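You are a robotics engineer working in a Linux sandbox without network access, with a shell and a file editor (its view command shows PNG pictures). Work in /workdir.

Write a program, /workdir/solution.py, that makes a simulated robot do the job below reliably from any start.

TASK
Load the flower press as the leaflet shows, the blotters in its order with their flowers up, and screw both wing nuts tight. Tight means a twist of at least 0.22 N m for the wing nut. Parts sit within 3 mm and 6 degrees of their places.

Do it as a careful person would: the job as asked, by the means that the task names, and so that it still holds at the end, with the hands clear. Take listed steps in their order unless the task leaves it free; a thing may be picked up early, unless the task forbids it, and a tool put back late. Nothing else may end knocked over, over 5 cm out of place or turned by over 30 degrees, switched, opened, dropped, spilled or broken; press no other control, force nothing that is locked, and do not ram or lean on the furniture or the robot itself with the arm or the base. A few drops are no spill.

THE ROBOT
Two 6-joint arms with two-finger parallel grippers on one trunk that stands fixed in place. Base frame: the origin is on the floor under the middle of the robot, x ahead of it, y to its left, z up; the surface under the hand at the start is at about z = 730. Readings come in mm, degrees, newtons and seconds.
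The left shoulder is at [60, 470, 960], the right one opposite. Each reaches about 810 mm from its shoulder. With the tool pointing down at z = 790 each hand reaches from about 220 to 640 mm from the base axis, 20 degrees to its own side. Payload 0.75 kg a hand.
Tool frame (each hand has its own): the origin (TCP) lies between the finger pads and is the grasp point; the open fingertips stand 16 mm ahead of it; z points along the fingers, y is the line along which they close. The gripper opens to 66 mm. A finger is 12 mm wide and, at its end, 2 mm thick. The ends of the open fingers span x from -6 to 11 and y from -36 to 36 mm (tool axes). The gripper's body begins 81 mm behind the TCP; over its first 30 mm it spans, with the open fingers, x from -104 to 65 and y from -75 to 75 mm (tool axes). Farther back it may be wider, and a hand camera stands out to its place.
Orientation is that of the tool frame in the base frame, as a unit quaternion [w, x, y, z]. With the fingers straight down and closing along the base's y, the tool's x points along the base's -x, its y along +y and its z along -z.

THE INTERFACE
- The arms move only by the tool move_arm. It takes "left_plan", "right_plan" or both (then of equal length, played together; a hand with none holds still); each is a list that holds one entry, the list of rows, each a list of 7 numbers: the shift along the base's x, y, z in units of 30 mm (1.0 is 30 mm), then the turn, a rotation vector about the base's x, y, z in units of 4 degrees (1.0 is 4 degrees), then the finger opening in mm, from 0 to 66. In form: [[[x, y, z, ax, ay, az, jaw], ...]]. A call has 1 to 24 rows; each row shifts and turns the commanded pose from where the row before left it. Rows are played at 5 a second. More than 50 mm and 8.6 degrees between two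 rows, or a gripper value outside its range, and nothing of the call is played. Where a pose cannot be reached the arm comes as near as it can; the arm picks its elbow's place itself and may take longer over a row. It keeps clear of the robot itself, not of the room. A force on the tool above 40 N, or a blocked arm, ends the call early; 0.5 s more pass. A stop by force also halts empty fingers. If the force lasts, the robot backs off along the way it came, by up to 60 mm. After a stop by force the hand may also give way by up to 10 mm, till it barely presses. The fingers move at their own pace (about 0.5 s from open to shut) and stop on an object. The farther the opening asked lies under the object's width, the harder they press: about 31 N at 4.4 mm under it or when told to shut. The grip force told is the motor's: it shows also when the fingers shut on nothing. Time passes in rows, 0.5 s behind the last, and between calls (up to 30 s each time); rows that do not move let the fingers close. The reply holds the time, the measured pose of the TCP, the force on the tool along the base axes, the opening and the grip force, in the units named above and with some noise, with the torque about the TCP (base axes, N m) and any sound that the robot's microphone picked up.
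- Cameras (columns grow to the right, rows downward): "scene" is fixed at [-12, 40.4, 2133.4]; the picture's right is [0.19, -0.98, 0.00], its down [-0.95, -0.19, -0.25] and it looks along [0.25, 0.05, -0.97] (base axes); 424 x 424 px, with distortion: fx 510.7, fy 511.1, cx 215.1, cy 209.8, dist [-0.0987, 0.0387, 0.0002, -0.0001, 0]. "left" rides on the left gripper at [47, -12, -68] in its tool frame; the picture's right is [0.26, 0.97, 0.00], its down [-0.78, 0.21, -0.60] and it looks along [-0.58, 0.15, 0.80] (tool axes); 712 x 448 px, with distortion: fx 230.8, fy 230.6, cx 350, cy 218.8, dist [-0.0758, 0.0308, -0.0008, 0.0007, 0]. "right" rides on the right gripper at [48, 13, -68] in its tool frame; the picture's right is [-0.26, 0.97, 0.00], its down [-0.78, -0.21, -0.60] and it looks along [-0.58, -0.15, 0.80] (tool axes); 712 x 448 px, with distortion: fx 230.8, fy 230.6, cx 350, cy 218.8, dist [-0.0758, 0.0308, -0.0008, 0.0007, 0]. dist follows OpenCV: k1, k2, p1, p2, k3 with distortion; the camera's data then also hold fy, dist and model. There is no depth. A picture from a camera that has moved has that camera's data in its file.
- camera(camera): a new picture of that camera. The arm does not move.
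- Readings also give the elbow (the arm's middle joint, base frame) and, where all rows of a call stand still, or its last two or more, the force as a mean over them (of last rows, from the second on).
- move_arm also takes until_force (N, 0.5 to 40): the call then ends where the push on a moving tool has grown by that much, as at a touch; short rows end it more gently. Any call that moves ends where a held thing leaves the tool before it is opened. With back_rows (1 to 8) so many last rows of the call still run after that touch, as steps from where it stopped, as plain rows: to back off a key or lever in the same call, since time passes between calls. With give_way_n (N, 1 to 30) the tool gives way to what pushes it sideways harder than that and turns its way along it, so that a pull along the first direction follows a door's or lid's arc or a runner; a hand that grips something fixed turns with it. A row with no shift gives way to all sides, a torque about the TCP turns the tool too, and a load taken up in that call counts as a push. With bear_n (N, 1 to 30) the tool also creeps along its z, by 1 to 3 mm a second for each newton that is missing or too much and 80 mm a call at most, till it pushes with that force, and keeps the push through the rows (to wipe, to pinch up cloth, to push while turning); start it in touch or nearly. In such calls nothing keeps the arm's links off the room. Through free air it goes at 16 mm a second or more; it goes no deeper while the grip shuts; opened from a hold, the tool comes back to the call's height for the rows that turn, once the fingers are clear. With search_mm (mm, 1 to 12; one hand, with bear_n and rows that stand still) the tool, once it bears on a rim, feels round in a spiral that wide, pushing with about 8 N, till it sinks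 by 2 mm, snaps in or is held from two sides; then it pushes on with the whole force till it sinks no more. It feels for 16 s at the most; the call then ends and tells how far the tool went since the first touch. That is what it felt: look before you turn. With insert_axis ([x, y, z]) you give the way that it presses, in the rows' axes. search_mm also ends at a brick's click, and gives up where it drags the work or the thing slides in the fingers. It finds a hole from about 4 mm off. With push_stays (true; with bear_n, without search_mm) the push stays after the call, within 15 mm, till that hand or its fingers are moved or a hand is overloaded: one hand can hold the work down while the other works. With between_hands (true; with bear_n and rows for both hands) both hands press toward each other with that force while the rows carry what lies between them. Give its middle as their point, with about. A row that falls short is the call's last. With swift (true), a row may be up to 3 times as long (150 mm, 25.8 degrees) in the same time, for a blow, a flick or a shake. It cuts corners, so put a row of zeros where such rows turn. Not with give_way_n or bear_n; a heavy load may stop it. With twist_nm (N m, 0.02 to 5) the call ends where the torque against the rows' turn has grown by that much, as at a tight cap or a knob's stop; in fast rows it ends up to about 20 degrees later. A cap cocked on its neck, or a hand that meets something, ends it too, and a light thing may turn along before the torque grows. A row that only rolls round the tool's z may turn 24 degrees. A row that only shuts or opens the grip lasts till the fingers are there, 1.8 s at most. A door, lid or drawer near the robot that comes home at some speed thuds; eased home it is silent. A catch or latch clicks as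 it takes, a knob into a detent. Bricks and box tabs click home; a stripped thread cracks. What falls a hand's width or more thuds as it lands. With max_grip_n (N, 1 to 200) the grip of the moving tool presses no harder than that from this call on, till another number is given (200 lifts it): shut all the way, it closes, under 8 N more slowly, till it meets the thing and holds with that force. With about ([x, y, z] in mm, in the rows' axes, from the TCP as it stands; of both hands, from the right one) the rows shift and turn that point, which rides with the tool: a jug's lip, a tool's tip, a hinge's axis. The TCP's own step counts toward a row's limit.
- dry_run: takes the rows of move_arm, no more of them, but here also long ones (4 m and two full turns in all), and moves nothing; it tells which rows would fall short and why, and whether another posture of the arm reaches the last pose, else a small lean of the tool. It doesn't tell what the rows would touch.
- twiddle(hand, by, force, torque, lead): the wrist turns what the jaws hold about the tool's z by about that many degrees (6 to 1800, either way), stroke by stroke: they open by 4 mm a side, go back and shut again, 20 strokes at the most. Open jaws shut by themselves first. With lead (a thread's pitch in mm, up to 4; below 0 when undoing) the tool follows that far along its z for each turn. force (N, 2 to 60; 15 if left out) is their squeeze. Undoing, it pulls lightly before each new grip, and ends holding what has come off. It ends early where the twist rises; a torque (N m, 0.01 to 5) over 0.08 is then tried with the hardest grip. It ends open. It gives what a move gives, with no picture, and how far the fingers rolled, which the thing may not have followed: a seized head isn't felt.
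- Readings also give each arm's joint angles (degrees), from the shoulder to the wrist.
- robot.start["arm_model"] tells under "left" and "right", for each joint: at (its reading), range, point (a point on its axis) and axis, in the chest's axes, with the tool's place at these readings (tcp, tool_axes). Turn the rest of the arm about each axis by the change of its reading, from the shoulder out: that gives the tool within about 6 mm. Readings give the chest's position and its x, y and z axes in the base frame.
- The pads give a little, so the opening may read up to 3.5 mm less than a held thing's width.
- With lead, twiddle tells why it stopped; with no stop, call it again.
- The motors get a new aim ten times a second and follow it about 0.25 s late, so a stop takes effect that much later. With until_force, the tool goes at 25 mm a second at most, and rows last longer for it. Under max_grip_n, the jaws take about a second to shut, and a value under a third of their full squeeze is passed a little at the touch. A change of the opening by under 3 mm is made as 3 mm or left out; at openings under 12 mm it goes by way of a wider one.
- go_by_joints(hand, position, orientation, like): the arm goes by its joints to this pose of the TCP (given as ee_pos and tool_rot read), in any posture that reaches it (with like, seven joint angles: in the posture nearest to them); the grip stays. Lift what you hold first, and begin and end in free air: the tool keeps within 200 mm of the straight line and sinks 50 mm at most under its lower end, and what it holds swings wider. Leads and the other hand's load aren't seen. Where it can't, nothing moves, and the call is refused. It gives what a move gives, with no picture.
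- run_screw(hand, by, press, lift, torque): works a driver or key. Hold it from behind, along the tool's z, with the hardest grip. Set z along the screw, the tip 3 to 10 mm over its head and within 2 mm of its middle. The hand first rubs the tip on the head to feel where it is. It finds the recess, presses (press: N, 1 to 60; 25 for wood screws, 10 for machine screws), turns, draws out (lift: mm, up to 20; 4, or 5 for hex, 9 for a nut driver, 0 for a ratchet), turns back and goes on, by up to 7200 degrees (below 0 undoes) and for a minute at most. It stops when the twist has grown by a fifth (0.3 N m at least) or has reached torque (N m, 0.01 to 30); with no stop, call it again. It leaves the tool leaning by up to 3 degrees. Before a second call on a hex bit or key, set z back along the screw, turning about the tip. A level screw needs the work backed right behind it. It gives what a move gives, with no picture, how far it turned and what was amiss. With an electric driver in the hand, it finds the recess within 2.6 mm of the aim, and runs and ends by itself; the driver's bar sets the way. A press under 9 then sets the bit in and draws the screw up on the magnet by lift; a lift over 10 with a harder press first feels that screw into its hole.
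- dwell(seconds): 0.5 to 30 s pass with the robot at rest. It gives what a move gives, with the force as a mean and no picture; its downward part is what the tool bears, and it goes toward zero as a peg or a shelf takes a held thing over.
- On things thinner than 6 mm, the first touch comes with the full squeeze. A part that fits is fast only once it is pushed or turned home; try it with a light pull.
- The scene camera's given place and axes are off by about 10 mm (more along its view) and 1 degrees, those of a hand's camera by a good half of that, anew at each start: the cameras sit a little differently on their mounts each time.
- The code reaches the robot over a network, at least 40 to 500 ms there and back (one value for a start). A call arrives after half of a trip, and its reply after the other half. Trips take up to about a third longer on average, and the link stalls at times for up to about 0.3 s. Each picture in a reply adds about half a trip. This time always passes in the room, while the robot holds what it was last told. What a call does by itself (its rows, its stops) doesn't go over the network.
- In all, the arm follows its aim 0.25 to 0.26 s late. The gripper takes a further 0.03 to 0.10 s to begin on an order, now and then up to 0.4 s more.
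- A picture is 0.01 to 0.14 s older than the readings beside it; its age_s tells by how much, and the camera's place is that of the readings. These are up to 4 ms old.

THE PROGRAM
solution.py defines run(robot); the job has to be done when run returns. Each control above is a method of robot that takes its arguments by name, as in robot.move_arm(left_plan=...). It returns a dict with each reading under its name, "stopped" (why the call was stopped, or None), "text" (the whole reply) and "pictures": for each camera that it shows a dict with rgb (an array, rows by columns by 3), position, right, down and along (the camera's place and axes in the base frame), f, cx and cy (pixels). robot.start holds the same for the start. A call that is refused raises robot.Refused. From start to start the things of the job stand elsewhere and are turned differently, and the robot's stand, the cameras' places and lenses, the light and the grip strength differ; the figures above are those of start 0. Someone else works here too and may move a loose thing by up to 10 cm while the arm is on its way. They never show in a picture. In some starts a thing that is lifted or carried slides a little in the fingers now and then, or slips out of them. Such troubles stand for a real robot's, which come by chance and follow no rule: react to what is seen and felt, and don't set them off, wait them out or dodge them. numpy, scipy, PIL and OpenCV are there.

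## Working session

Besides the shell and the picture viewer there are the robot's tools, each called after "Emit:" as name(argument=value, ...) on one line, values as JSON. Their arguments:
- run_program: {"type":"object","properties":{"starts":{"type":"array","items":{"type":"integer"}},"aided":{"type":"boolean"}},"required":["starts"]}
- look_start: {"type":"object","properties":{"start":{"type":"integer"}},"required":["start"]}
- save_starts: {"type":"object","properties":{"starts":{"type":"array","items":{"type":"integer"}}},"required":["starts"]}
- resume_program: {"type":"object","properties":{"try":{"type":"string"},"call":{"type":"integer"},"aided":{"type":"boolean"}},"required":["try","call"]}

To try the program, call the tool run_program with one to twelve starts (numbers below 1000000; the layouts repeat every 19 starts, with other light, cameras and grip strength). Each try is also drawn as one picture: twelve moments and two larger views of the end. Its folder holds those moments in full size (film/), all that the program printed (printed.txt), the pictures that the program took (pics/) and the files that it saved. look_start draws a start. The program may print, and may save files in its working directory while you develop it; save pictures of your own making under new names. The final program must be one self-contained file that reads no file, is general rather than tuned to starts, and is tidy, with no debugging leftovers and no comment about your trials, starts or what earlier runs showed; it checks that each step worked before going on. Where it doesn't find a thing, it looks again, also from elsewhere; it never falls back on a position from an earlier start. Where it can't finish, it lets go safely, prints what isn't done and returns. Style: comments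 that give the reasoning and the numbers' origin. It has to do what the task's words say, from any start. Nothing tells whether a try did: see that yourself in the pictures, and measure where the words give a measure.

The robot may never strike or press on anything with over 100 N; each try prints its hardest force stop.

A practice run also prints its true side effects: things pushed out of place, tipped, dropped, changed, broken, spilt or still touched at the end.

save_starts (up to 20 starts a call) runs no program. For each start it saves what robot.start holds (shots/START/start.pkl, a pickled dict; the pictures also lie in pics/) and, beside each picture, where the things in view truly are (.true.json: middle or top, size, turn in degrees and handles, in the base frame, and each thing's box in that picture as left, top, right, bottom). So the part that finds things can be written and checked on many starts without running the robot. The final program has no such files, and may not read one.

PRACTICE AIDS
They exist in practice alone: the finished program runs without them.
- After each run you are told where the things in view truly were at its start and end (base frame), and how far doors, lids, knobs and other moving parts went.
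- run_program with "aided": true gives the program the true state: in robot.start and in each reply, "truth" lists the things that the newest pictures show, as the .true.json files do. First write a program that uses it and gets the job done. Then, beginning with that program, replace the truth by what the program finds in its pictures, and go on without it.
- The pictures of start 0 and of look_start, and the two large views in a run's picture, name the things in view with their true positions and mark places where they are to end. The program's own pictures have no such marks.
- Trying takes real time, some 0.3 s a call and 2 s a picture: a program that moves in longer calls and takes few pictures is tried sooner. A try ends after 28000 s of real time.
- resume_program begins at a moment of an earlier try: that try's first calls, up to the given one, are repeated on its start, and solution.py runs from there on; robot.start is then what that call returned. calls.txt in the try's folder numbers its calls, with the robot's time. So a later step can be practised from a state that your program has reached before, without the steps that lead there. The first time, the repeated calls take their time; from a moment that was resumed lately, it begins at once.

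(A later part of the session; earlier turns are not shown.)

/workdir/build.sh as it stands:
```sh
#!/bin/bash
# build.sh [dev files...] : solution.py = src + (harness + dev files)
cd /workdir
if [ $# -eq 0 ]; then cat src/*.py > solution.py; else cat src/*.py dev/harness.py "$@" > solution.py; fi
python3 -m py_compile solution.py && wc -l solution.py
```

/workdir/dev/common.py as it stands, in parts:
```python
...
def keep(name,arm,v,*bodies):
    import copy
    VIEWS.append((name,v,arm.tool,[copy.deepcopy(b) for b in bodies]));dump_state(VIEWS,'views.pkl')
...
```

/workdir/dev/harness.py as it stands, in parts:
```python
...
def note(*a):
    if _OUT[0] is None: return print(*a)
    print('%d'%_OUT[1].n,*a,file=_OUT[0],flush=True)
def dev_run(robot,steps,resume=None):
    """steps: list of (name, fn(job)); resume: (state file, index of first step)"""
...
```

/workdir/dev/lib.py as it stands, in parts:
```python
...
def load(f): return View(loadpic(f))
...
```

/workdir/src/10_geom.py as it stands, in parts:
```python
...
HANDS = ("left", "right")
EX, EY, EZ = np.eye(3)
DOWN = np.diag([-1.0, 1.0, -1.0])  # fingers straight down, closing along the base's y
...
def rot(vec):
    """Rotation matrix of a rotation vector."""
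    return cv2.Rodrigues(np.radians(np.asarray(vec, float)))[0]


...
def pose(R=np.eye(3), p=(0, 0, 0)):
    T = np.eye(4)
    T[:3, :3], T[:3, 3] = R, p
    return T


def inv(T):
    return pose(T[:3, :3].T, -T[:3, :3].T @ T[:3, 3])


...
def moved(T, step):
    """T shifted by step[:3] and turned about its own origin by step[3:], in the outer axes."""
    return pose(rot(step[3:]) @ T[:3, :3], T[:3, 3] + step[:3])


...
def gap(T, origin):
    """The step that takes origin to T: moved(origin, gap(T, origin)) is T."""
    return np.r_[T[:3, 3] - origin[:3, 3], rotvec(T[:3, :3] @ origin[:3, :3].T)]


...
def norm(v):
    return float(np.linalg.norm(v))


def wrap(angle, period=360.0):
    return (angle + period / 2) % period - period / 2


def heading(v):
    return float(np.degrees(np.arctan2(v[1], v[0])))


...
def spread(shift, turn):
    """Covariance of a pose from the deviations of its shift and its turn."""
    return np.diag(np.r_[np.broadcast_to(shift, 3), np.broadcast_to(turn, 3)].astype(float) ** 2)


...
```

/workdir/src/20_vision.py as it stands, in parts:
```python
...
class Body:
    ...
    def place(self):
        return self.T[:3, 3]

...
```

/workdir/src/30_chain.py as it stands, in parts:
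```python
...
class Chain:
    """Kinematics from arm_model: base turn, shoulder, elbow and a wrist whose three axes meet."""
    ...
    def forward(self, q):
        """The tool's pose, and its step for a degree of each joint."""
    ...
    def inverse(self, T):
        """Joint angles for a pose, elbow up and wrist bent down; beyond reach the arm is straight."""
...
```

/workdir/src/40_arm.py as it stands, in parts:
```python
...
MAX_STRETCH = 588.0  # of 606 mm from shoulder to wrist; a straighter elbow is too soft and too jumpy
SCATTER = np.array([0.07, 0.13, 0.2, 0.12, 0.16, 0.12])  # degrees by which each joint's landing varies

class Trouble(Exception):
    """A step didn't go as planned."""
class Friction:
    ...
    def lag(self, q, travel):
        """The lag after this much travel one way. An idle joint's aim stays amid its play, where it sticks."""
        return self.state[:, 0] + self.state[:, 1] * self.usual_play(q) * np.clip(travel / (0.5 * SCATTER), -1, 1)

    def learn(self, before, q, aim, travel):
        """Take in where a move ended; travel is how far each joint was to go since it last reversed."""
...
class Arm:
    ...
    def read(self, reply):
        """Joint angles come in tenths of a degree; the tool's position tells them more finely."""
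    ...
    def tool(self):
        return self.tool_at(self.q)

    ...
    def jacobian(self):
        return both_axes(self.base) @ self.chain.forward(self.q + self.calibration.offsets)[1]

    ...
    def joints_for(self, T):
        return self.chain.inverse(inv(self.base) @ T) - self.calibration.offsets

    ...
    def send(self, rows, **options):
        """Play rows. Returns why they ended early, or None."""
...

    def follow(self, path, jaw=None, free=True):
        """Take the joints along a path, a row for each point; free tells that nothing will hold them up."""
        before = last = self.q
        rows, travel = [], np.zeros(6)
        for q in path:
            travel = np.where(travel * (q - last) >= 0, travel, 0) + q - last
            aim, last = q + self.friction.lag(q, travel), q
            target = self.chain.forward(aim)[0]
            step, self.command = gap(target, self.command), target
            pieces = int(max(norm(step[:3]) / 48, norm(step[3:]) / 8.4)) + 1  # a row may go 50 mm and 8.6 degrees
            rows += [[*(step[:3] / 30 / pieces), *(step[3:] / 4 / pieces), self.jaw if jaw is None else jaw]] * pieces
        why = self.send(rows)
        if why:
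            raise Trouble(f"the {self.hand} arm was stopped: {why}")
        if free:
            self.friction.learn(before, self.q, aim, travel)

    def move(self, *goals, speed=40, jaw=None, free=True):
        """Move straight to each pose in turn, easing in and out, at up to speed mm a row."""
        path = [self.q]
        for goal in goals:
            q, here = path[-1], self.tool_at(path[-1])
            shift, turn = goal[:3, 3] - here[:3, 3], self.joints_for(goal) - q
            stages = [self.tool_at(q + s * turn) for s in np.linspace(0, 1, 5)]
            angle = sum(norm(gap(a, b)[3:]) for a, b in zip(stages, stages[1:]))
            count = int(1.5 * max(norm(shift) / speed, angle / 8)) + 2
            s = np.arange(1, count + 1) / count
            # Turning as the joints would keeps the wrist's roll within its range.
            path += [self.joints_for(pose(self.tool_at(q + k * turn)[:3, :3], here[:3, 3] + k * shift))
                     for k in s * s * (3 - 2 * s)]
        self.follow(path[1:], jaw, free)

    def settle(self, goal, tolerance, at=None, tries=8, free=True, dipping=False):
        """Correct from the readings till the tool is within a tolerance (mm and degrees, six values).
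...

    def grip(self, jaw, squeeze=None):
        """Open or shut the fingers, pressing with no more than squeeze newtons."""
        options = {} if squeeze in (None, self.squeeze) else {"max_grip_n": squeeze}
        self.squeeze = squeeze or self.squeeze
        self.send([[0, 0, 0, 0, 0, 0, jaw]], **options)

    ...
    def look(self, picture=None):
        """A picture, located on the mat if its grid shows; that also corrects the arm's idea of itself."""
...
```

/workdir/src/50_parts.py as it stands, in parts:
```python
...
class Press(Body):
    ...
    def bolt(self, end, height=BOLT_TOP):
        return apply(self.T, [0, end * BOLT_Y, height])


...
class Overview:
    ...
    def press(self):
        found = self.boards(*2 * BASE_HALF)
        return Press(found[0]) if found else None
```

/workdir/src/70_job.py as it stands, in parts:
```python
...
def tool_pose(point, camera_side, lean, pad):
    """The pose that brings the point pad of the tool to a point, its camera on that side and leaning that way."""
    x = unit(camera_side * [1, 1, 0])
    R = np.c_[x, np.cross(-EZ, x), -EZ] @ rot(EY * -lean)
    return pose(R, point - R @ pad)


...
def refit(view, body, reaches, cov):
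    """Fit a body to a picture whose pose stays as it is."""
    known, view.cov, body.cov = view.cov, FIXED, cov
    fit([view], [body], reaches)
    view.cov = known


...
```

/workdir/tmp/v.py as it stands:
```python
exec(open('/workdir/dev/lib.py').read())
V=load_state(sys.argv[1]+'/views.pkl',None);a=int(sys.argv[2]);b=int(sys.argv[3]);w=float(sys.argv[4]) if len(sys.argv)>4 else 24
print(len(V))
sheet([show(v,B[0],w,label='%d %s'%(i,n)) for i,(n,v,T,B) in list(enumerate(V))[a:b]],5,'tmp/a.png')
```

Emit:
resume_program(try="019_start1", call=446)

```text
start 1: the program ran to its end; ended at 909 s after 6 calls; force stops 0; side effects: press nut0 is still touched; picture: runs/020_start1/film.png
truly, at the start (base frame, mm): corrugated card middle [256.0, 310.0, 751.0], turned -90.0 degrees; white blotter middle [339.0, -250.0, 751.0], turned -90.0 degrees; corrugated card middle [422.0, 310.0, 751.0], turned -90.0 degrees; pink blotter middle [504.0, -250.0, 751.0], turned -90.0 degrees; corrugated card middle [256.0, -250.0, 751.0], turned -90.0 degrees; blue blotter middle [339.0, 310.0, 751.0], turned -90.0 degrees; corrugated card middle [505.0, 310.0, 751.0], turned -90.0 degrees; press top board middle [422.0, -250.0, 755.0], turned -90.0 degrees; washer middle [275.0, 145.0, 748.0], turned -90.0 degrees; washer middle [275.0, -85.0, 748.0], turned -90.0 degrees; wing nut middle [229.0, 60.0, 746.0], turned 161.0 degrees; wing nut middle [472.0, 39.0, 746.0], turned 166.0 degrees; press base middle [400.0, 30.0, 774.0], turned -90.0 degrees; green craft board middle [380.0, 30.0, 739.0], turned -90.0 degrees; flower press leaflet middle [701.0, -51.0, 863.0], turned -94.0 degrees
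truly, at the end (base frame, mm): corrugated card middle [400.0, 32.0, 759.0], turned -91.0 degrees; white blotter middle [398.0, 30.0, 763.0], turned -91.0 degrees; corrugated card middle [398.0, 32.0, 766.0], turned -91.0 degrees; pink blotter middle [398.0, 30.0, 770.0], turned -91.0 degrees; corrugated card middle [398.0, 30.0, 781.0], turned -91.0 degrees; blue blotter middle [398.0, 32.0, 778.0], turned -91.0 degrees; corrugated card middle [399.0, 32.0, 774.0], turned -91.0 degrees; press top board middle [399.0, 30.0, 789.0], turned -91.0 degrees; washer middle [400.0, 107.0, 797.0], turned -31.0 degrees; washer middle [397.0, -45.0, 797.0], turned -93.0 degrees; wing nut middle [400.0, 107.0, 810.0], turned -132.0 degrees; wing nut middle [470.0, 39.0, 746.0], turned 165.0 degrees; press base middle [399.0, 31.0, 774.0], turned -91.0 degrees; green craft board middle [380.0, 30.0, 739.0], turned -90.0 degrees; flower press leaflet middle [701.0, -51.0, 863.0], turned -94.0 degrees; teal painting shirt middle [472.0, -729.0, 762.0], its own corners (two of the hem, then the upper outer ends) [[551.0, -725.0, 731.0], [479.0, -733.0, 731.0], [423.0, -631.0, 731.0], [527.0, -806.0, 731.0]], the middle of its top edge [388.0, -707.0, 735.0], 20% lying open
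done
```

```bash
cd /workdir; cat runs/020_start1/out.txt | cut -c1-520;  python3 tmp/v.py runs/020_start1 0 20 28
```

```text
446 ===== twid t=0
  [447 twiddle] fingers rolled: 553.0 | strokes: 4
447 None 811.7 [ 48.43  41.    76.14  -5.99  65.65 -69.5 ] [  8.63   3.03 -18.6 ] [-1.3  1.4  1.2] [-0.06 -0.11 -0.01] 65.6
448   seen [23.38 80.01 52.49] 61.65366194350608 True
448 press [23.36  1.98  0.31] -3.58 25 49 True 217
  [449 twiddle] fingers rolled: 0.0 | strokes: 0 | stopped: the grip shut on nothing
449 the grip shut on nothing 815.7 [ 48.32  41.13  76.    -5.79  65.68 -69.3 ] [ -5.01   2.78 -19.01] [ 1.4 -1.8  2.2] [0.   0.06 0.08] 15.4
450   seen [23.77 80.24 51.36] 68.03688471052409 True
450 press [19.51  4.03  0.31] -1.45 28 35 True 184
  [451 twiddle] fingers rolled: 748.0 | strokes: 6 | stopped: the grip shut on nothing
451 the grip shut on nothing 908.7 [ 47.72  40.93  76.08  -5.69  65.77 -83.9 ] [  4.66   4.34 -17.91] [-2.   2.5  2.5] [-0.06 -0.06 -0.04] 8.1
452   seen [25.14 83.28 53.48] 48.90156734378693 True
452 press [19.67  1.21  0.31] -0.81 44 51 True 183
452 saved after twid
3
```

View /workdir/runs/020_start1/film.png

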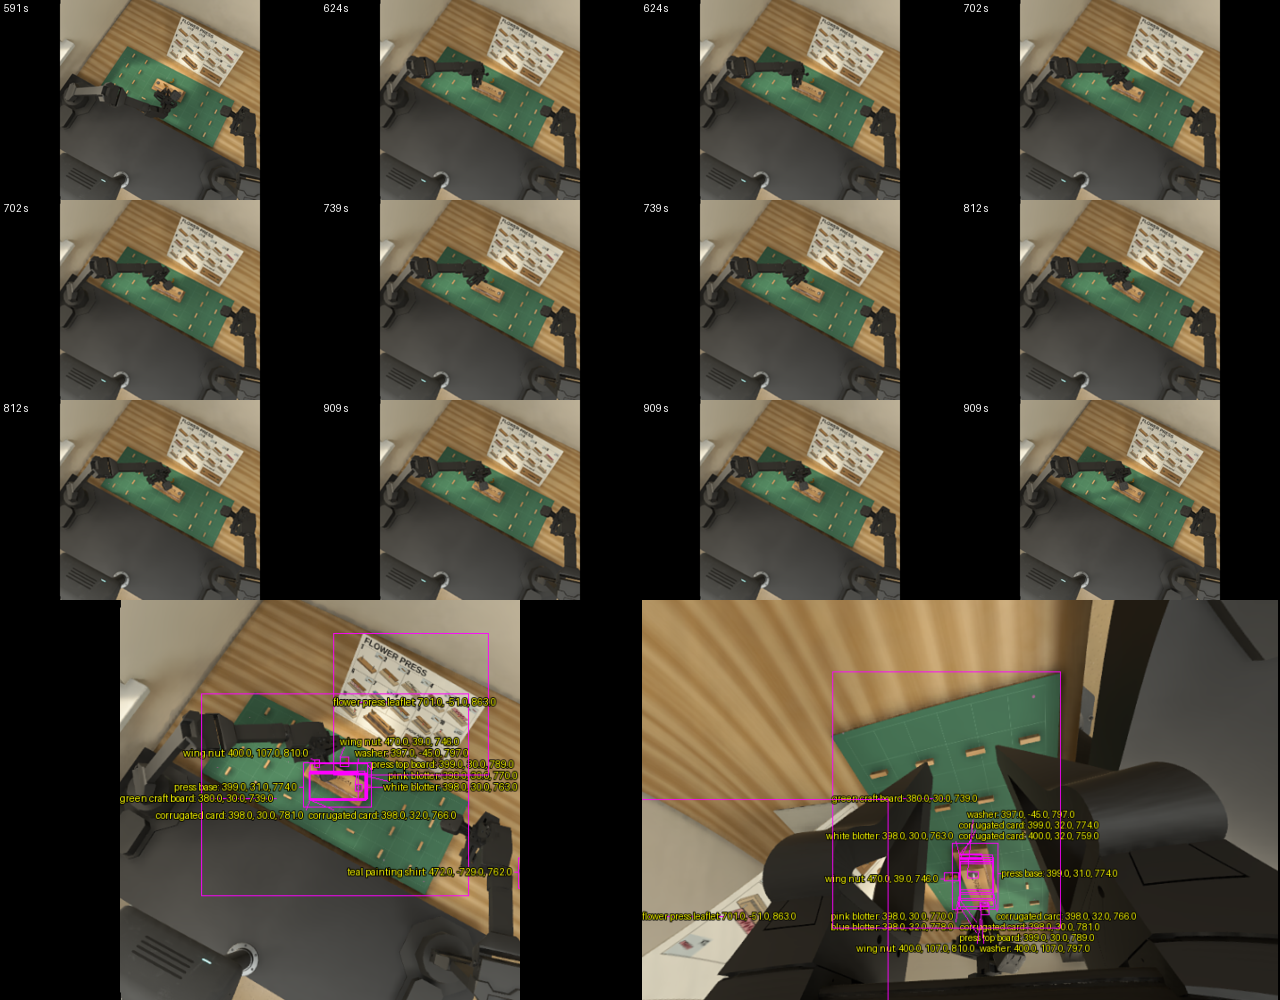

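```bash
cd /workdir; cat runs/020_start1/calls.txt | tail -12; ls runs/020_start1/pics runs/020_start1/film; python3 - <<'E'
import cv2,glob,numpy as np
f=sorted(glob.glob('/workdir/runs/020_start1/pics/*.png'))[-3:]
cv2.imwrite('/workdir/tmp/b.png',np.hstack([cv2.resize(cv2.imread(x)[120:420,200:480],None,fx=2,fy=2,interpolation=cv2.INTER_CUBIC) for x in f]))
E
```

```text
441 641.1 s move_arm
442 641.4 s camera
443 701.9 s twiddle
444 702.2 s camera
445 739.1 s twiddle
446 739.4 s camera
447 811.7 s twiddle
448 812.0 s camera
449 815.7 s twiddle
450 816.1 s camera
451 908.7 s twiddle
452 909.1 s camera
runs/020_start1/film:
00_591s.png
01_624s.png
02_624s.png
03_702s.png
04_702s.png
05_739s.png
06_739s.png
07_812s.png
08_812s.png
09_909s.png
10_909s.png
11_909s.png

runs/020_start1/pics:
505_left.json
505_left.png
508_left.json
508_left.png
510_left.json
510_left.png
513_left.json
513_left.png
```

View /workdir/tmp/b.png

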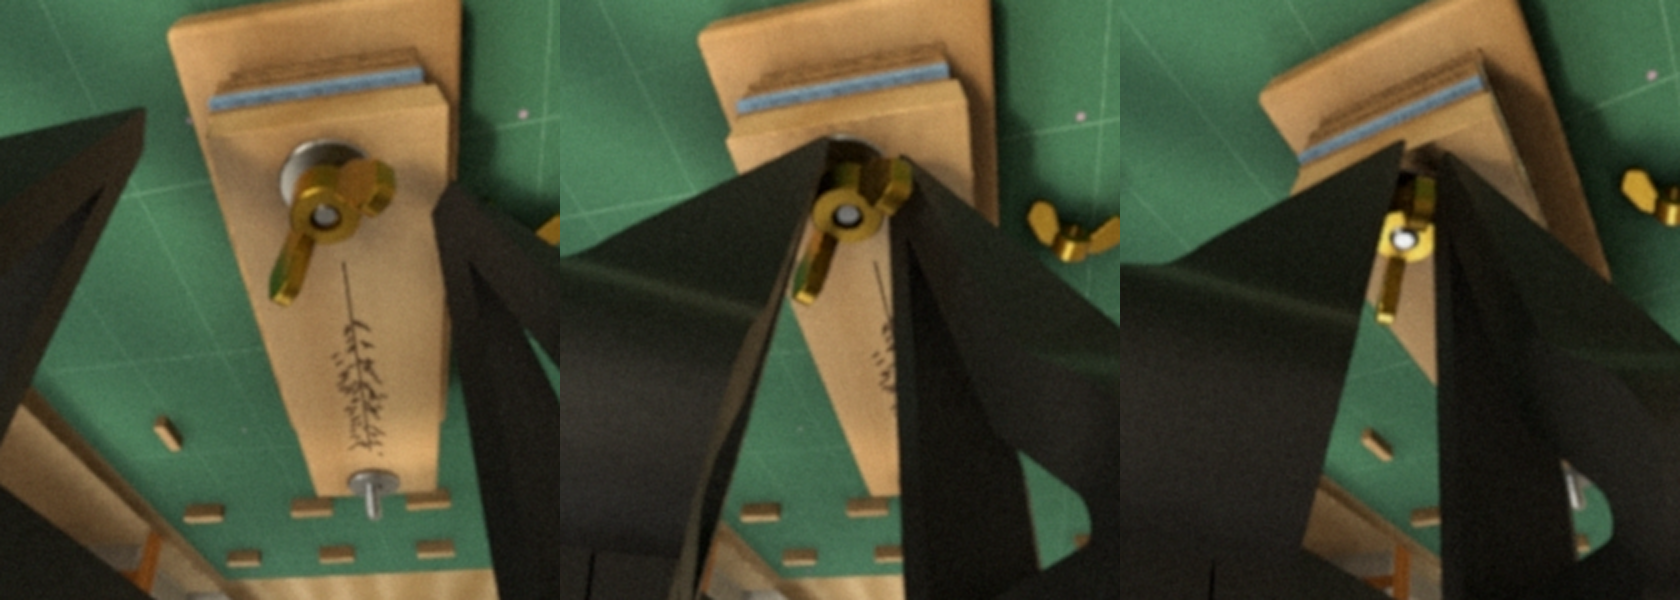

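```bash
cd /workdir
python3 - <<'E'
s=open('/workdir/src/40_arm.py').read()
s=s.replace('''    def grip(self, jaw, squeeze=None):''','''    def roll(self, angle, pace=16.0, **options):
        """Turn about the tool's own axis, at up to pace degrees a row. Returns why it ended early, or None."""
        count = int(abs(angle) / pace) + 1
        axis, self.command = self.command[:3, 2], self.command @ pose(rot(EZ * angle))
        return self.send([[0, 0, 0, *(axis * angle / count / 4), self.jaw]] * count, **options)

    def grip(self, jaw, squeeze=None):''')
open('/workdir/src/40_arm.py','w').write(s)
E
cat > dev/exp13.py <<'E'
def rd(arm): 
    r=arm.reply;h=arm.hand;return np.array(r[h+'_contact_force']),np.array(r[h+'_ft_torque'])
def seen(j,arm,tag):
    nut=j.nut;v=j.look(arm);refit(v,nut,(8,4,2),spread(2,[.5,.5,15]));keep(tag,arm,v,nut)
    try: refit(v,j.press,(10,5,2),spread([3,3,0.05],[0.03,0.03,2]))
    except Trouble as e: note(e)
    note('  ',tag,nut.place,'%.1f'%heading(nut.T[:3,0]),nut.seen,nut.expected,v.locked,'in hand',(inv(arm.tool)@nut.T)[:3,3],'%.1f'%wrap(heading(nut.T[:3,0])-heading(arm.tool[:3,0]),180),'press',j.press.place[:2],'%.1f'%heading(j.press.T[:3,0]),j.press.seen)
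def strokes(j):
    arm=j.arms[0];nut=j.nut;nut.T=arm.tool@nut.in_hand
    for k in range(20):
        arm.grip(50);arm.held=None
        arm.roll(-180,22)
        seen(j,arm,'open')
        goals=[pose(rot(EZ*heading(nut.T[:3,0])),nut.place)@tool_pose(np.array([0,0,14.]),s*EX,0,np.array([0,0,8.])) for s in (1,-1)]
        goal=min(goals,key=lambda T:abs(arm.joints_for(T)[5]-arm.q[5]))
        m=arm.settle(goal,(.8,.8,2,1.5,1.5,3));note('settled %.1f'%m)
        arm.grip(0,31);h=inv(arm.tool)@nut.T;q=arm.q[5]
        why=arm.roll(180,8,twist_nm=0.12);nut.T=arm.tool@h
        note('stroke',k,why,'%.1f'%(q-arm.q[5]),*rd(arm),arm.opening)
        if why: break
    seen(j,arm,'snug')
def steps_(j):
    arm=j.arms[0];nut=j.nut;h=inv(arm.tool)@nut.T;aim=arm.q[5]
    for k in range(10):
        arm.roll(4,2);aim-=4;a=rd(arm);arm.send([[0,0,0,0,0,0,0]]*4);nut.T=arm.tool@h
        note('step',k,'%.1f %.2f'%(arm.q[5],arm.q[5]-aim),a[1],*rd(arm),arm.opening);seen(j,arm,'step')
        if abs(rd(arm)[1][2])>.5 or abs(heading(j.press.T[:3,0]))>14: break
def run(robot):
    steps=[None]*16+[('strokes',strokes),('steps',steps_)]
    dev_run(robot,steps,'/workdir/runs/019_start1/s15_turn.pkl')
E
./build.sh dev/common.py dev/exp13.py
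```

```text
1423 solution.py
```

Emit:
resume_program(try="019_start1", call=442)

```text
start 1: the program ran to its end; ended at 831 s after 102 calls; force stops 1, the hardest at 41 N; side effects: press nut0 is still touched; picture: runs/021_start1/film.png
truly, at the start (base frame, mm): corrugated card middle [256.0, 310.0, 751.0], turned -90.0 degrees; white blotter middle [339.0, -250.0, 751.0], turned -90.0 degrees; corrugated card middle [422.0, 310.0, 751.0], turned -90.0 degrees; pink blotter middle [504.0, -250.0, 751.0], turned -90.0 degrees; corrugated card middle [256.0, -250.0, 751.0], turned -90.0 degrees; blue blotter middle [339.0, 310.0, 751.0], turned -90.0 degrees; corrugated card middle [505.0, 310.0, 751.0], turned -90.0 degrees; press top board middle [422.0, -250.0, 755.0], turned -90.0 degrees; washer middle [275.0, 145.0, 748.0], turned -90.0 degrees; washer middle [275.0, -85.0, 748.0], turned -90.0 degrees; wing nut middle [229.0, 60.0, 746.0], turned 161.0 degrees; wing nut middle [472.0, 39.0, 746.0], turned 166.0 degrees; press base middle [400.0, 30.0, 774.0], turned -90.0 degrees; green craft board middle [380.0, 30.0, 739.0], turned -90.0 degrees; flower press leaflet middle [701.0, -51.0, 863.0], turned -94.0 degrees
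truly, at the end (base frame, mm): corrugated card middle [352.0, 45.0, 759.0], turned -129.0 degrees; white blotter middle [350.0, 45.0, 763.0], turned -129.0 degrees; corrugated card middle [352.0, 46.0, 766.0], turned -129.0 degrees; pink blotter middle [350.0, 45.0, 770.0], turned -129.0 degrees; corrugated card middle [351.0, 46.0, 781.0], turned -129.0 degrees; blue blotter middle [351.0, 47.0, 778.0], turned -129.0 degrees; corrugated card middle [351.0, 47.0, 774.0], turned -129.0 degrees; press top board middle [352.0, 45.0, 789.0], turned -129.0 degrees; washer middle [399.0, 104.0, 797.0], turned -141.0 degrees; washer middle [303.0, -13.0, 797.0], turned -137.0 degrees; wing nut middle [399.0, 105.0, 809.0], turned -109.0 degrees; wing nut middle [470.0, 39.0, 746.0], turned 165.0 degrees; press base middle [351.0, 46.0, 774.0], turned -129.0 degrees; green craft board middle [380.0, 30.0, 739.0], turned -90.0 degrees; flower press leaflet middle [701.0, -51.0, 863.0], turned -94.0 degrees; teal painting shirt middle [472.0, -729.0, 762.0], its own corners (two of the hem, then the upper outer ends) [[551.0, -725.0, 731.0], [479.0, -733.0, 731.0], [423.0, -631.0, 731.0], [527.0, -806.0, 731.0]], the middle of its top edge [388.0, -707.0, 735.0], 20% lying open
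strokes: Trouble('the left arm was stopped: stopped in row 3 (left hand): the force on the tool passed its limit at 41 N (the readings are from after the stop); the commanded pose is now the measured one')
```

```bash
cd /workdir; cat runs/021_start1/out.txt | cut -c1-220
```

```text
442 ===== strokes t=0
445    open [14.97 76.81 64.63] -29.0 68 69 True in hand [-0.36 -2.15 17.56] 1.3 press [17.94  1.  ] 2.2 70
449 settled 0.9
451 stroke 0 None 180.5 [-1.7  2.4 -2.5] [ 0.01 -0.05  0.05] 34.6
454    open [17.48 78.11 69.49] 148.8 5 64 True in hand [-0.36  1.27 18.87] -2.7 press [15.55  3.3 ] 0.3 71
460 settled 0.9
462 stroke 1 None 181.1 [-3.4  5.6 -0.3] [ 0.   -0.08  0.03] 34.6
465    open [19.86 78.37 63.57] -24.1 69 69 True in hand [-3.53  1.28 23.06] 5.4 press [17.98  2.53] -1.5 71
471 settled 0.9
473 stroke 2 None 180.5 [-1.3  1.3 -4.5] [-0.1  -0.02  0.06] 34.6
476    open [19.75 78.3  63.48] 155.8 63 64 True in hand [ 2.8   2.06 26.11] 1.9 press [12.76  3.04] -5.7 70
478 settled 0.8
480 stroke 3 None 180.3 [-1.5  1.5  1.7] [ 0.08 -0.11  0.06] 34.6
483    open [16.66 77.73 62.56] -23.2 70 71 True in hand [-1.33 -2.22 16.9 ] 2.8 press [1.64 3.37] -11.5 69
487 settled 0.9
489 stroke 4 None 180.3 [-1.   2.  -0.1] [ 0.15 -0.07  0.03] 34.6
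492    open [13.13 78.64 62.09] 156.2 62 65 True in hand [ 1.53 -0.83 19.07] 1.5 press [-6.09  5.49] -14.8 69
499 settled 0.8
501 stroke 5 None 180.4 [-1.4  0.2 -3.3] [ 0.12 -0.08  0.06] 34.6
504    open [15.84 77.7  61.84] -22.4 62 69 True in hand [-2.11  1.07 23.76] 2.6 press [-9.08  6.12] -19.5 68
509 settled 0.7
511 stroke 6 None 180.8 [-2.5  2.2 -3.4] [ 0.07 -0.16  0.02] 34.6
514    open [18.54 76.8  61.4 ] 157.1 61 65 True in hand [-2.27  0.14 23.85] 1.1 press [-11.6    7.63] -23.7 60
515 settled 1.0
517 stroke 7 None 180.2 [-4.7  3.1 -0.1] [-0.05 -0.14  0.02] 34.6
520    open [19.32 76.31 60.56] -21.8 63 69 True in hand [ 0.97 -0.92 19.47] 2.0 press [-11.47   6.98] -23.9 46
521 settled 0.9
523 stroke 8 None 180.2 [-1.1  2.5 -4. ] [ 0.08 -0.13  0.04] 34.6
526    open [21.03 74.01 63.22] 166.0 27 65 True in hand [-1.14  0.11 21.91] 10.0 press [-11.38   6.26] -29.1 45
534 settled 1.8
536 stroke 9 None 180.4 [-3.4  3.7 -0.5] [-0.04 -0.08  0.  ] 0.0
539    open [16.52 67.98 66.43] -11.3 6 65 True in hand [ 12.1  -12.16  25.85] 7.0 press [-15.63  12.77] -32.1 37
  [544 move_arm] stops so far: 1, the hardest at 41 N | stopped in row 3 (left hand): the force on the tool passed its limit at 41 N (the readings are from after the stop); the commanded pose is now the measured one
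Traceback (most recent call last):
  File "solution.py", line 1340, in dev_run
    note('=====',name,'t=%.0f'%robot.t);fn(job);job._next=i+1;job._n=robot.n
                                        ~~^^^^^
  File "solution.py", line 1409, in strokes
    m=arm.settle(goal,(.8,.8,2,1.5,1.5,3));note('settled %.1f'%m)
  File "solution.py", line 805, in settle
    self.follow([self.q + k * turn for k in ((0.5, 0.85, 1) if norm(turn) > 0.8 else (1,))], free=free)
    ~~~~~~~~~~~^^^^^^^^^^^^^^^^^^^^^^^^^^^^^^^^^^^^^^^^^^^^^^^^^^^^^^^^^^^^^^^^^^^^^^^^^^^^^^^^^^^^^^^^
  File "solution.py", line 768, in follow
    raise Trouble(f"the {self.hand} arm was stopped: {why}")
<run_path>.Trouble: the left arm was stopped: stopped in row 3 (left hand): the force on the tool passed its limit at 41 N (the readings are from after the stop); the commanded pose is now the measured one
```

```bash
cd /workdir; python3 - <<'E'
s=open('/workdir/src/40_arm.py').read()
s=s.replace('''        count = int(abs(angle) / pace) + 1
        axis, self.command''','''        self.follow([self.q], free=False)  # with their aims amid their play, the other joints stay put
        count = int(abs(angle) / pace) + 1
        axis, self.command''')
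open('/workdir/src/40_arm.py','w').write(s)
E
cat > dev/exp13.py <<'E'
def rd(arm): 
    r=arm.reply;h=arm.hand;return np.array(r[h+'_contact_force']),np.array(r[h+'_ft_torque'])
def seen(j,arm,tag):
    nut=j.nut;v=j.look(arm);T=nut.T;best=[]
    refit(v,j.press,(10,5,2),spread([3,3,0.05],[0.03,0.03,2]))
    for d in (0,-8,8):
        nut.T=pose(rot(EZ*(heading(T[:3,0])+d)),j.press.bolt(1,j.z));refit(v,nut,(6,3,2),spread([1.5,1.5,.7],[.5,.5,8]));best.append((nut.seen,d,nut.T))
        if nut.share>.8: break
    nut.seen,_,nut.T=max(best,key=lambda b:b[:2]);keep(tag,arm,v,nut);j.z=nut.place[2]
    note('  ',tag,nut.place,'%.1f'%heading(nut.T[:3,0]),nut.seen,nut.expected,v.locked,'in hand',(inv(arm.tool)@nut.T)[:3,3],'%.1f'%wrap(heading(nut.T[:3,0])-heading(arm.tool[:3,0]),180),'press',j.press.place[:2],'%.1f'%heading(j.press.T[:3,0]),j.press.seen)
def strokes(j):
    arm=j.arms[0];nut=j.nut;nut.T=arm.tool@nut.in_hand;j.z=64.3
    for k in range(20):
        arm.follow([arm.q],free=False);arm.grip(50);arm.held=None
        arm.roll(-180,22)
        seen(j,arm,'open')
        goals=[pose(rot(EZ*heading(nut.T[:3,0])),nut.place)@tool_pose(np.array([0,0,14.]),s*EX,0,np.array([0,0,8.])) for s in (1,-1)]
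        goal=min(goals,key=lambda T:abs(arm.joints_for(T)[5]-arm.q[5]))
        m=arm.settle(goal,(.8,.8,2,1.5,1.5,3));note('settled %.1f'%m)
        arm.grip(0,31);h=inv(arm.tool)@nut.T;q=arm.q[5];c=arm.command
        why=arm.roll(180,8,twist_nm=0.12,bear_n=4);nut.T=arm.tool@h;j.z-=.5
        note('stroke',k,why,'%.1f'%(q-arm.q[5]),*rd(arm),arm.opening,nut.place)
        note(arm.reply['text'][-300:]) if k==0 else 0
        a=arm.q;arm.send([[0,0,0,0,0,0,0]]*3);note('   rest',*rd(arm),(arm.tool@h)[:3,3],arm.q-a)
        if why or k==3: break
    seen(j,arm,'snug')
def run(robot):
    steps=[None]*16+[('strokes',strokes)]
    dev_run(robot,steps,'/workdir/runs/019_start1/s15_turn.pkl')
E
./build.sh dev/common.py dev/exp13.py
```

```text
1423 solution.py
```

Emit:
resume_program(try="019_start1", call=442)

```text
start 1: the program ran to its end; ended at 744 s after 66 calls; force stops 0; side effects: press nut0 is still touched; picture: runs/022_start1/film.png
truly, at the start (base frame, mm): corrugated card middle [256.0, 310.0, 751.0], turned -90.0 degrees; white blotter middle [339.0, -250.0, 751.0], turned -90.0 degrees; corrugated card middle [422.0, 310.0, 751.0], turned -90.0 degrees; pink blotter middle [504.0, -250.0, 751.0], turned -90.0 degrees; corrugated card middle [256.0, -250.0, 751.0], turned -90.0 degrees; blue blotter middle [339.0, 310.0, 751.0], turned -90.0 degrees; corrugated card middle [505.0, 310.0, 751.0], turned -90.0 degrees; press top board middle [422.0, -250.0, 755.0], turned -90.0 degrees; washer middle [275.0, 145.0, 748.0], turned -90.0 degrees; washer middle [275.0, -85.0, 748.0], turned -90.0 degrees; wing nut middle [229.0, 60.0, 746.0], turned 161.0 degrees; wing nut middle [472.0, 39.0, 746.0], turned 166.0 degrees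; press base middle [400.0, 30.0, 774.0], turned -90.0 degrees; green craft board middle [380.0, 30.0, 739.0], turned -90.0 degrees; flower press leaflet middle [701.0, -51.0, 863.0], turned -94.0 degrees
truly, at the end (base frame, mm): corrugated card middle [411.0, 26.0, 759.0], turned -89.0 degrees; white blotter middle [409.0, 24.0, 763.0], turned -89.0 degrees; corrugated card middle [409.0, 26.0, 766.0], turned -89.0 degrees; pink blotter middle [409.0, 24.0, 770.0], turned -89.0 degrees; corrugated card middle [409.0, 24.0, 781.0], turned -89.0 degrees; blue blotter middle [409.0, 26.0, 777.0], turned -89.0 degrees; corrugated card middle [409.0, 26.0, 773.0], turned -89.0 degrees; press top board middle [410.0, 24.0, 789.0], turned -89.0 degrees; washer middle [408.0, 101.0, 796.0], turned -96.0 degrees; washer middle [411.0, -51.0, 796.0], turned -89.0 degrees; wing nut middle [409.0, 101.0, 811.0], turned -113.0 degrees; wing nut middle [470.0, 39.0, 746.0], turned 165.0 degrees; press base middle [410.0, 25.0, 774.0], turned -89.0 degrees; green craft board middle [380.0, 30.0, 739.0], turned -90.0 degrees; flower press leaflet middle [701.0, -51.0, 863.0], turned -94.0 degrees; teal painting shirt middle [472.0, -729.0, 762.0], its own corners (two of the hem, then the upper outer ends) [[551.0, -725.0, 731.0], [479.0, -733.0, 731.0], [423.0, -631.0, 731.0], [527.0, -806.0, 731.0]], the middle of its top edge [388.0, -707.0, 735.0], 20% lying open
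done
```

```bash
cd /workdir; cat runs/022_start1/out.txt | cut -c1-320
```

```text
442 ===== strokes t=0
447    open [15.04 76.72 64.34] -29.4 71 71 True in hand [-1.02 -0.99 18.79] 0.2 press [17.98  1.02] 2.2 70
452 settled 1.0
455 stroke 0 None 180.8 [-3.8  6.2  6. ] [-0.32  0.06  0.07] 34.6 [21.54 76.49 62.04]
455 ng: 35.9
right_grip_force: 0.0
right_joint angles: [16.2, -10.7, 0.0, 121.8, -0.3, 66.4, -72.1]
right_elbow: [62.8, -469.1, 1265.8]
left joints allow a turn about the tool's z of: [10.0, -330.0]
chest position: [-0.2, 0.1, 960.0]
chest axes: [[1.0, 0.0, 0.0001], [0.0, 1.0, 0.0], [-0.0001, 0.0, 1.0]]
456    rest [-4.1  5.2  6.2] [-0.26  0.04  0.07] [21.51 76.5  62.06] [ 0.    0.04 -0.08  0.    0.1  -0.1 ]
461    open [20.95 75.84 63.97] 153.0 64 66 True in hand [ 3.76 -2.74  6.73] 1.3 press [21.23 -0.06] 0.2 70
469 settled 1.2
472 stroke 1 None 180.6 [-2.8  4.1  4.9] [-0.32  0.    0.04] 34.6 [25.41 74.82 62.61]
473    rest [-2.6  4.5  5.3] [-0.32  0.03  0.03] [25.49 74.83 62.63] [-0.01  0.04 -0.08 -0.    0.09 -0.1 ]
478    open [24.   75.17 63.69] -25.9 73 73 True in hand [ 4.89 -0.89  6.85] 1.6 press [22.87 -0.71] -1.0 69
486 settled 1.4
489 stroke 2 None 180.8 [-5.3  4.6  5.2] [-0.13 -0.01  0.03] 34.6 [25.65 74.03 62.76]
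490    rest [-4.6  4.5  5.4] [-0.15 -0.01  0.05] [25.7  74.07 62.78] [-0.01  0.02 -0.05 -0.    0.06 -0.  ]
495    open [25.72 72.11 63.1 ] 156.7 66 66 True in hand [ 0.8  -3.78  7.1 ] 4.2 press [27.85 -3.75] 1.5 70
503 settled 1.5
506 stroke 3 None 180.6 [-4.3  5.7  6. ] [-0.22  0.   -0.01] 34.6 [28.46 70.01 61.44]
507    rest [-4.8  5.6  6.2] [-0.17 -0.01 -0.01] [28.43 70.03 61.41] [ 0.    0.03 -0.06 -0.    0.08 -0.  ]
508    snug [28.78 71.13 62.77] -22.8 37 49 True in hand [ 0.19 -0.65 20.07] 2.7 press [29.77 -4.44] 0.7 50
508 saved after strokes
```

```bash
cd /workdir; cat > tmp/t32.py <<'E'
exec(open('/workdir/dev/lib.py').read())
for d in ('runs/011_start1','runs/011_start17'):
  D=pickle.load(open(d+'/log.pkl','rb'));st=D['start']
  for hand in HANDS:
    ch=Chain(st,hand);cmd=pose(DOWN,st[hand+'_ee_pos']);X=[];Y=[];Q=[]
    for name,k,r in D['log']:
        if name!='move_arm' or hand+'_plan' not in k: continue
        for row in k[hand+'_plan'][0]: cmd=moved(cmd,np.r_[np.array(row[:3])*30,np.array(row[3:6])*4])
        q=np.array(r[hand+'_joint angles'],float)[ch.used];T,J=ch.forward(q)
        if r['stopped'] or 'out of reach' in r['text']: cmd=T;continue
        w=np.r_[np.array(r[hand+'_contact_force'])/1000,np.radians(r[hand+'_ft_torque'])]
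        tau=np.degrees(J.T@w)
        X.append(tau);Y.append(wrap(ch.inverse(cmd)-q));Q.append(q)
    X=np.array(X);Y=np.array(Y);print(d,hand,len(X))
    dX=np.diff(X,axis=0);dY=np.diff(Y,axis=0);ok=abs(np.diff(Q,axis=0)).max(1)<8
    for j in range(6):
        a=np.polyfit(dX[ok,j],dY[ok,j],1);b=np.polyfit(X[:,j],Y[:,j],1)
        print(j,'deg/Nm %.3f %.3f'%(a[0],b[0]),'corr %.2f'%np.corrcoef(dX[ok,j],dY[ok,j])[0,1],'tau pct',np.percentile(X[:,j],[5,25,50,75,95]),'resid %.2f'%np.std(Y[:,j]-np.polyval(b,X[:,j])),'off %.2f'%b[1])
E
python3 tmp/t32.py
```

```text
runs/011_start1 left 93
0 deg/Nm -0.006 -0.082 corr -0.01 tau pct [-0.36 -0.14  0.03  0.18  0.36] resid 0.20 off 0.23
1 deg/Nm -0.210 -0.281 corr -0.48 tau pct [-3.35 -0.46 -0.02  0.27  0.99] resid 1.09 off -0.07
2 deg/Nm -0.148 -0.319 corr -0.49 tau pct [-1.5  -0.75 -0.31  0.6   1.3 ] resid 0.44 off 0.92
3 deg/Nm -0.465 0.136 corr -0.26 tau pct [-0.16 -0.05 -0.    0.06  0.15] resid 0.63 off -0.52
4 deg/Nm -0.216 -0.015 corr -0.34 tau pct [-0.99 -0.34 -0.01  0.46  0.9 ] resid 0.50 off -1.58
5 deg/Nm -3.041 -9.649 corr -0.45 tau pct [-0.06 -0.02  0.    0.02  0.06] resid 0.81 off -0.54
runs/011_start1 right 127
0 deg/Nm -0.040 -0.161 corr -0.07 tau pct [-0.42 -0.22 -0.04  0.15  0.41] resid 0.19 off 0.11
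1 deg/Nm -0.249 -0.399 corr -0.35 tau pct [-1.63 -0.6  -0.14  0.5   1.41] resid 1.09 off -0.72
2 deg/Nm -0.094 -0.187 corr -0.43 tau pct [-2.21 -1.26 -0.54  0.47  1.72] resid 0.39 off 0.78
3 deg/Nm 0.192 -0.251 corr 0.15 tau pct [-0.17 -0.09 -0.    0.06  0.16] resid 0.28 off -0.25
4 deg/Nm -0.028 -0.048 corr -0.09 tau pct [-1.79 -0.86 -0.16  0.23  1.15] resid 0.35 off -1.65
5 deg/Nm -1.257 0.863 corr -0.22 tau pct [-0.05 -0.02 -0.01  0.01  0.04] resid 0.40 off 0.60
runs/011_start17 left 91
0 deg/Nm -0.112 -0.163 corr -0.22 tau pct [-0.53 -0.2  -0.04  0.1   0.27] resid 0.15 off 0.17
1 deg/Nm -0.212 -0.289 corr -0.51 tau pct [-4.95 -0.66 -0.19  0.52  1.28] resid 0.72 off -0.60
2 deg/Nm -0.080 -0.172 corr -0.33 tau pct [-2.22 -0.75 -0.34  0.45  1.36] resid 0.34 off 0.18
3 deg/Nm -0.173 -0.284 corr -0.15 tau pct [-0.2  -0.09 -0.02  0.03  0.12] resid 0.20 off -0.24
4 deg/Nm -0.161 -0.053 corr -0.36 tau pct [-0.96 -0.32 -0.03  0.32  0.9 ] resid 0.32 off -1.14
5 deg/Nm -1.430 -2.010 corr -0.26 tau pct [-0.05 -0.02 -0.    0.02  0.05] resid 0.30 off 0.39
runs/011_start17 right 72
0 deg/Nm 0.015 -0.072 corr 0.06 tau pct [-0.52 -0.23 -0.08  0.22  0.41] resid 0.14 off 0.07
1 deg/Nm -0.314 -0.462 corr -0.50 tau pct [-1.42 -0.41  0.02  0.78  1.55] resid 0.90 off -0.26
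2 deg/Nm -0.081 -0.263 corr -0.21 tau pct [-1.69 -0.59  0.03  0.7   1.66] resid 0.47 off 0.12
3 deg/Nm -0.160 -0.836 corr -0.16 tau pct [-0.26 -0.12 -0.03  0.03  0.23] resid 0.74 off 0.48
4 deg/Nm -0.075 0.069 corr -0.23 tau pct [-1.05 -0.43 -0.06  0.37  1.3 ] resid 0.31 off -1.40
5 deg/Nm -1.040 5.851 corr -0.14 tau pct [-0.05 -0.02 -0.01  0.02  0.04] resid 0.69 off -0.37
```

```bash
cd /workdir; python3 - <<'E'
s=open('/workdir/src/40_arm.py').read()
a=s.index('    def follow(self, path');b=s.index('    def move(self, *goals')
s=s[:a]+'''    def rows_to(self, aim, jaw):
        """Rows that take the command to these joint angles; one may go 50 mm and 8.6 degrees."""
        target = self.chain.forward(aim)[0]
        step, self.command = gap(target, self.command), target
        pieces = int(max(norm(step[:3]) / 48, norm(step[3:]) / 8.4)) + 1
        return [[*(step[:3] / 30 / pieces), *(step[3:] / 4 / pieces), self.jaw if jaw is None else jaw]] * pieces

    def follow(self, path, jaw=None, free=True):
        """Take the joints along a path, a row for each point; free tells that nothing will hold them up."""
        before = last = self.q
        rows, travel = [], np.zeros(6)
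        for q in path:
            travel = np.where(travel * (q - last) >= 0, travel, 0) + q - last
            aim, last = q + self.friction.lag(q, travel), q
            rows += self.rows_to(aim, jaw)
        why = self.send(rows)
        if why:
            raise Trouble(f"the {self.hand} arm was stopped: {why}")
        if free:
            self.friction.learn(before, self.q, aim, travel)

'''+s[b:]
a=s.index('    def roll(self');b=s.index('    def grip(self')
s=s[:a]+'''    def bear(self, push):
        """Press straight down with about so many newtons. With none, each joint's aim lies amid its play."""
        down = -self.jacobian[2] * [0, 1, 1, 0, 0, 0]
        aim = self.q + self.friction.lag(self.q, down * (push > 0)) + GIVE * push * np.degrees(down) / 1000
        self.send(self.rows_to((aim + self.chain.inverse(self.command)) / 2, None) + self.rows_to(aim, None))

    def roll(self, angle, pace, **options):
        """Turn about the tool's own axis, at up to pace degrees a row. Returns why it ended early, or None."""
        count = int(abs(angle) / pace) + 1
        axis, self.command = self.command[:3, 2], self.command @ pose(rot(EZ * angle))
        return self.send([[0, 0, 0, *(axis * angle / count / 4), self.jaw]] * count, **options)

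'''+s[b:]
s=s.replace("SCATTER = ","GIVE = 0.5  # degrees by which the shoulder and the elbow yield to a newton metre\nSCATTER = ",1)
open('/workdir/src/40_arm.py','w').write(s)
E
cat > dev/exp13.py <<'E'
def rd(arm): 
    r=arm.reply;h=arm.hand;return np.array(r[h+'_contact_force']),np.array(r[h+'_ft_torque'])
def seen(j,arm,tag):
    nut=j.nut;v=j.look(arm);T=nut.T;best=[]
    refit(v,j.press,(10,5,2),spread([3,3,0.05],[0.03,0.03,2]))
    for d in (0,-8,8):
        nut.T=pose(rot(EZ*(heading(T[:3,0])+d)),j.press.bolt(1,j.z));refit(v,nut,(6,3,2),spread([1.5,1.5,.7],[.5,.5,8]));best.append((nut.seen,d,nut.T))
        if nut.share>.8: break
    nut.seen,_,nut.T=max(best,key=lambda b:b[:2]);keep(tag,arm,v,nut);j.z=nut.place[2]
    note('  ',tag,nut.place,'%.1f'%heading(nut.T[:3,0]),nut.seen,nut.expected,v.locked,'in hand',(inv(arm.tool)@nut.T)[:3,3],'%.1f'%wrap(heading(nut.T[:3,0])-heading(arm.tool[:3,0]),180),'press',j.press.place[:2],'%.1f'%heading(j.press.T[:3,0]),j.press.seen)
def strokes(j):
    arm=j.arms[0];nut=j.nut;nut.T=arm.tool@nut.in_hand;j.z=64.3
    for k in range(20):
        arm.bear(0);arm.grip(50);arm.held=None
        arm.roll(-180,22)
        seen(j,arm,'open')
        goals=[pose(rot(EZ*heading(nut.T[:3,0])),nut.place)@tool_pose(np.array([0,0,14.]),s*EX,0,np.array([0,0,8.])) for s in (1,-1)]
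        goal=min(goals,key=lambda T:abs(arm.joints_for(T)[5]-arm.q[5]))
        m=arm.settle(goal,(1,1,2.5,1.5,1.5,3));note('settled %.1f'%m)
        arm.grip(0,31);h=inv(arm.tool)@nut.T;q=arm.q[5];arm.bear(4);note('bear',*rd(arm))
        why=arm.roll(180,8,twist_nm=0.12);nut.T=arm.tool@h;j.z-=.5
        note('stroke',k,why,'%.1f'%(q-arm.q[5]),*rd(arm),arm.opening,nut.place,wrap(arm.chain.inverse(arm.command)-arm.q))
        if why or abs(heading(j.press.T[:3,0]))>14: break
    seen(j,arm,'snug')
def steps_(j):
    arm=j.arms[0];nut=j.nut;h=inv(arm.tool)@nut.T
    for P in (5,10,15):
        arm.bear(P);arm.send([[0,0,0,0,0,0,0]]*4);note(P,*rd(arm),(arm.tool@h)[:3,3],wrap(arm.chain.inverse(arm.command)-arm.q))
    for k in range(14):
        arm.roll(3.9,2);a=rd(arm);arm.send([[0,0,0,0,0,0,0]]*4);nut.T=arm.tool@h
        note('step',k,'%.1f'%arm.q[5],wrap(arm.chain.inverse(arm.command)-arm.q)[5].round(2),a[1],*rd(arm),arm.opening);seen(j,arm,'step')
        if abs(rd(arm)[1][2])>.5 or abs(heading(j.press.T[:3,0]))>20: break
def run(robot):
    steps=[None]*16+[('strokes',strokes),('steps',steps_)]
    dev_run(robot,steps,'/workdir/runs/019_start1/s15_turn.pkl')
E
./build.sh dev/common.py dev/exp13.py
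```

```text
1439 solution.py
```

Emit:
resume_program(try="019_start1", call=442)

```text
start 1: the program ran to its end; ended at 915 s after 175 calls; force stops 1, the hardest at 49 N; side effects: press lid is still touched; press nut0 is still touched; picture: runs/023_start1/film.png
truly, at the start (base frame, mm): corrugated card middle [256.0, 310.0, 751.0], turned -90.0 degrees; white blotter middle [339.0, -250.0, 751.0], turned -90.0 degrees; corrugated card middle [422.0, 310.0, 751.0], turned -90.0 degrees; pink blotter middle [504.0, -250.0, 751.0], turned -90.0 degrees; corrugated card middle [256.0, -250.0, 751.0], turned -90.0 degrees; blue blotter middle [339.0, 310.0, 751.0], turned -90.0 degrees; corrugated card middle [505.0, 310.0, 751.0], turned -90.0 degrees; press top board middle [422.0, -250.0, 755.0], turned -90.0 degrees; washer middle [275.0, 145.0, 748.0], turned -90.0 degrees; washer middle [275.0, -85.0, 748.0], turned -90.0 degrees; wing nut middle [229.0, 60.0, 746.0], turned 161.0 degrees; wing nut middle [472.0, 39.0, 746.0], turned 166.0 degrees; press base middle [400.0, 30.0, 774.0], turned -90.0 degrees; green craft board middle [380.0, 30.0, 739.0], turned -90.0 degrees; flower press leaflet middle [701.0, -51.0, 863.0], turned -94.0 degrees
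truly, at the end (base frame, mm): corrugated card middle [337.0, 50.0, 759.0], turned -111.0 degrees; white blotter middle [334.0, 49.0, 763.0], turned -111.0 degrees; corrugated card middle [336.0, 51.0, 766.0], turned -111.0 degrees; pink blotter middle [335.0, 49.0, 770.0], turned -111.0 degrees; corrugated card middle [335.0, 50.0, 782.0], turned -111.0 degrees; blue blotter middle [336.0, 51.0, 778.0], turned -111.0 degrees; corrugated card middle [336.0, 51.0, 774.0], turned -111.0 degrees; press top board middle [336.0, 49.0, 790.0], turned -111.0 degrees; washer middle [363.0, 121.0, 796.0], turned -111.0 degrees; washer middle [309.0, -20.0, 799.0], turned -112.0 degrees; wing nut middle [363.0, 121.0, 808.0], turned 158.0 degrees; wing nut middle [470.0, 40.0, 746.0], turned 166.0 degrees; press base middle [336.0, 50.0, 774.0], turned -111.0 degrees; green craft board middle [380.0, 30.0, 739.0], turned -90.0 degrees; flower press leaflet middle [701.0, -51.0, 863.0], turned -94.0 degrees; teal painting shirt middle [472.0, -729.0, 762.0], its own corners (two of the hem, then the upper outer ends) [[551.0, -725.0, 731.0], [479.0, -733.0, 731.0], [423.0, -631.0, 731.0], [527.0, -806.0, 731.0]], the middle of its top edge [388.0, -707.0, 735.0], 20% lying open
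done
```

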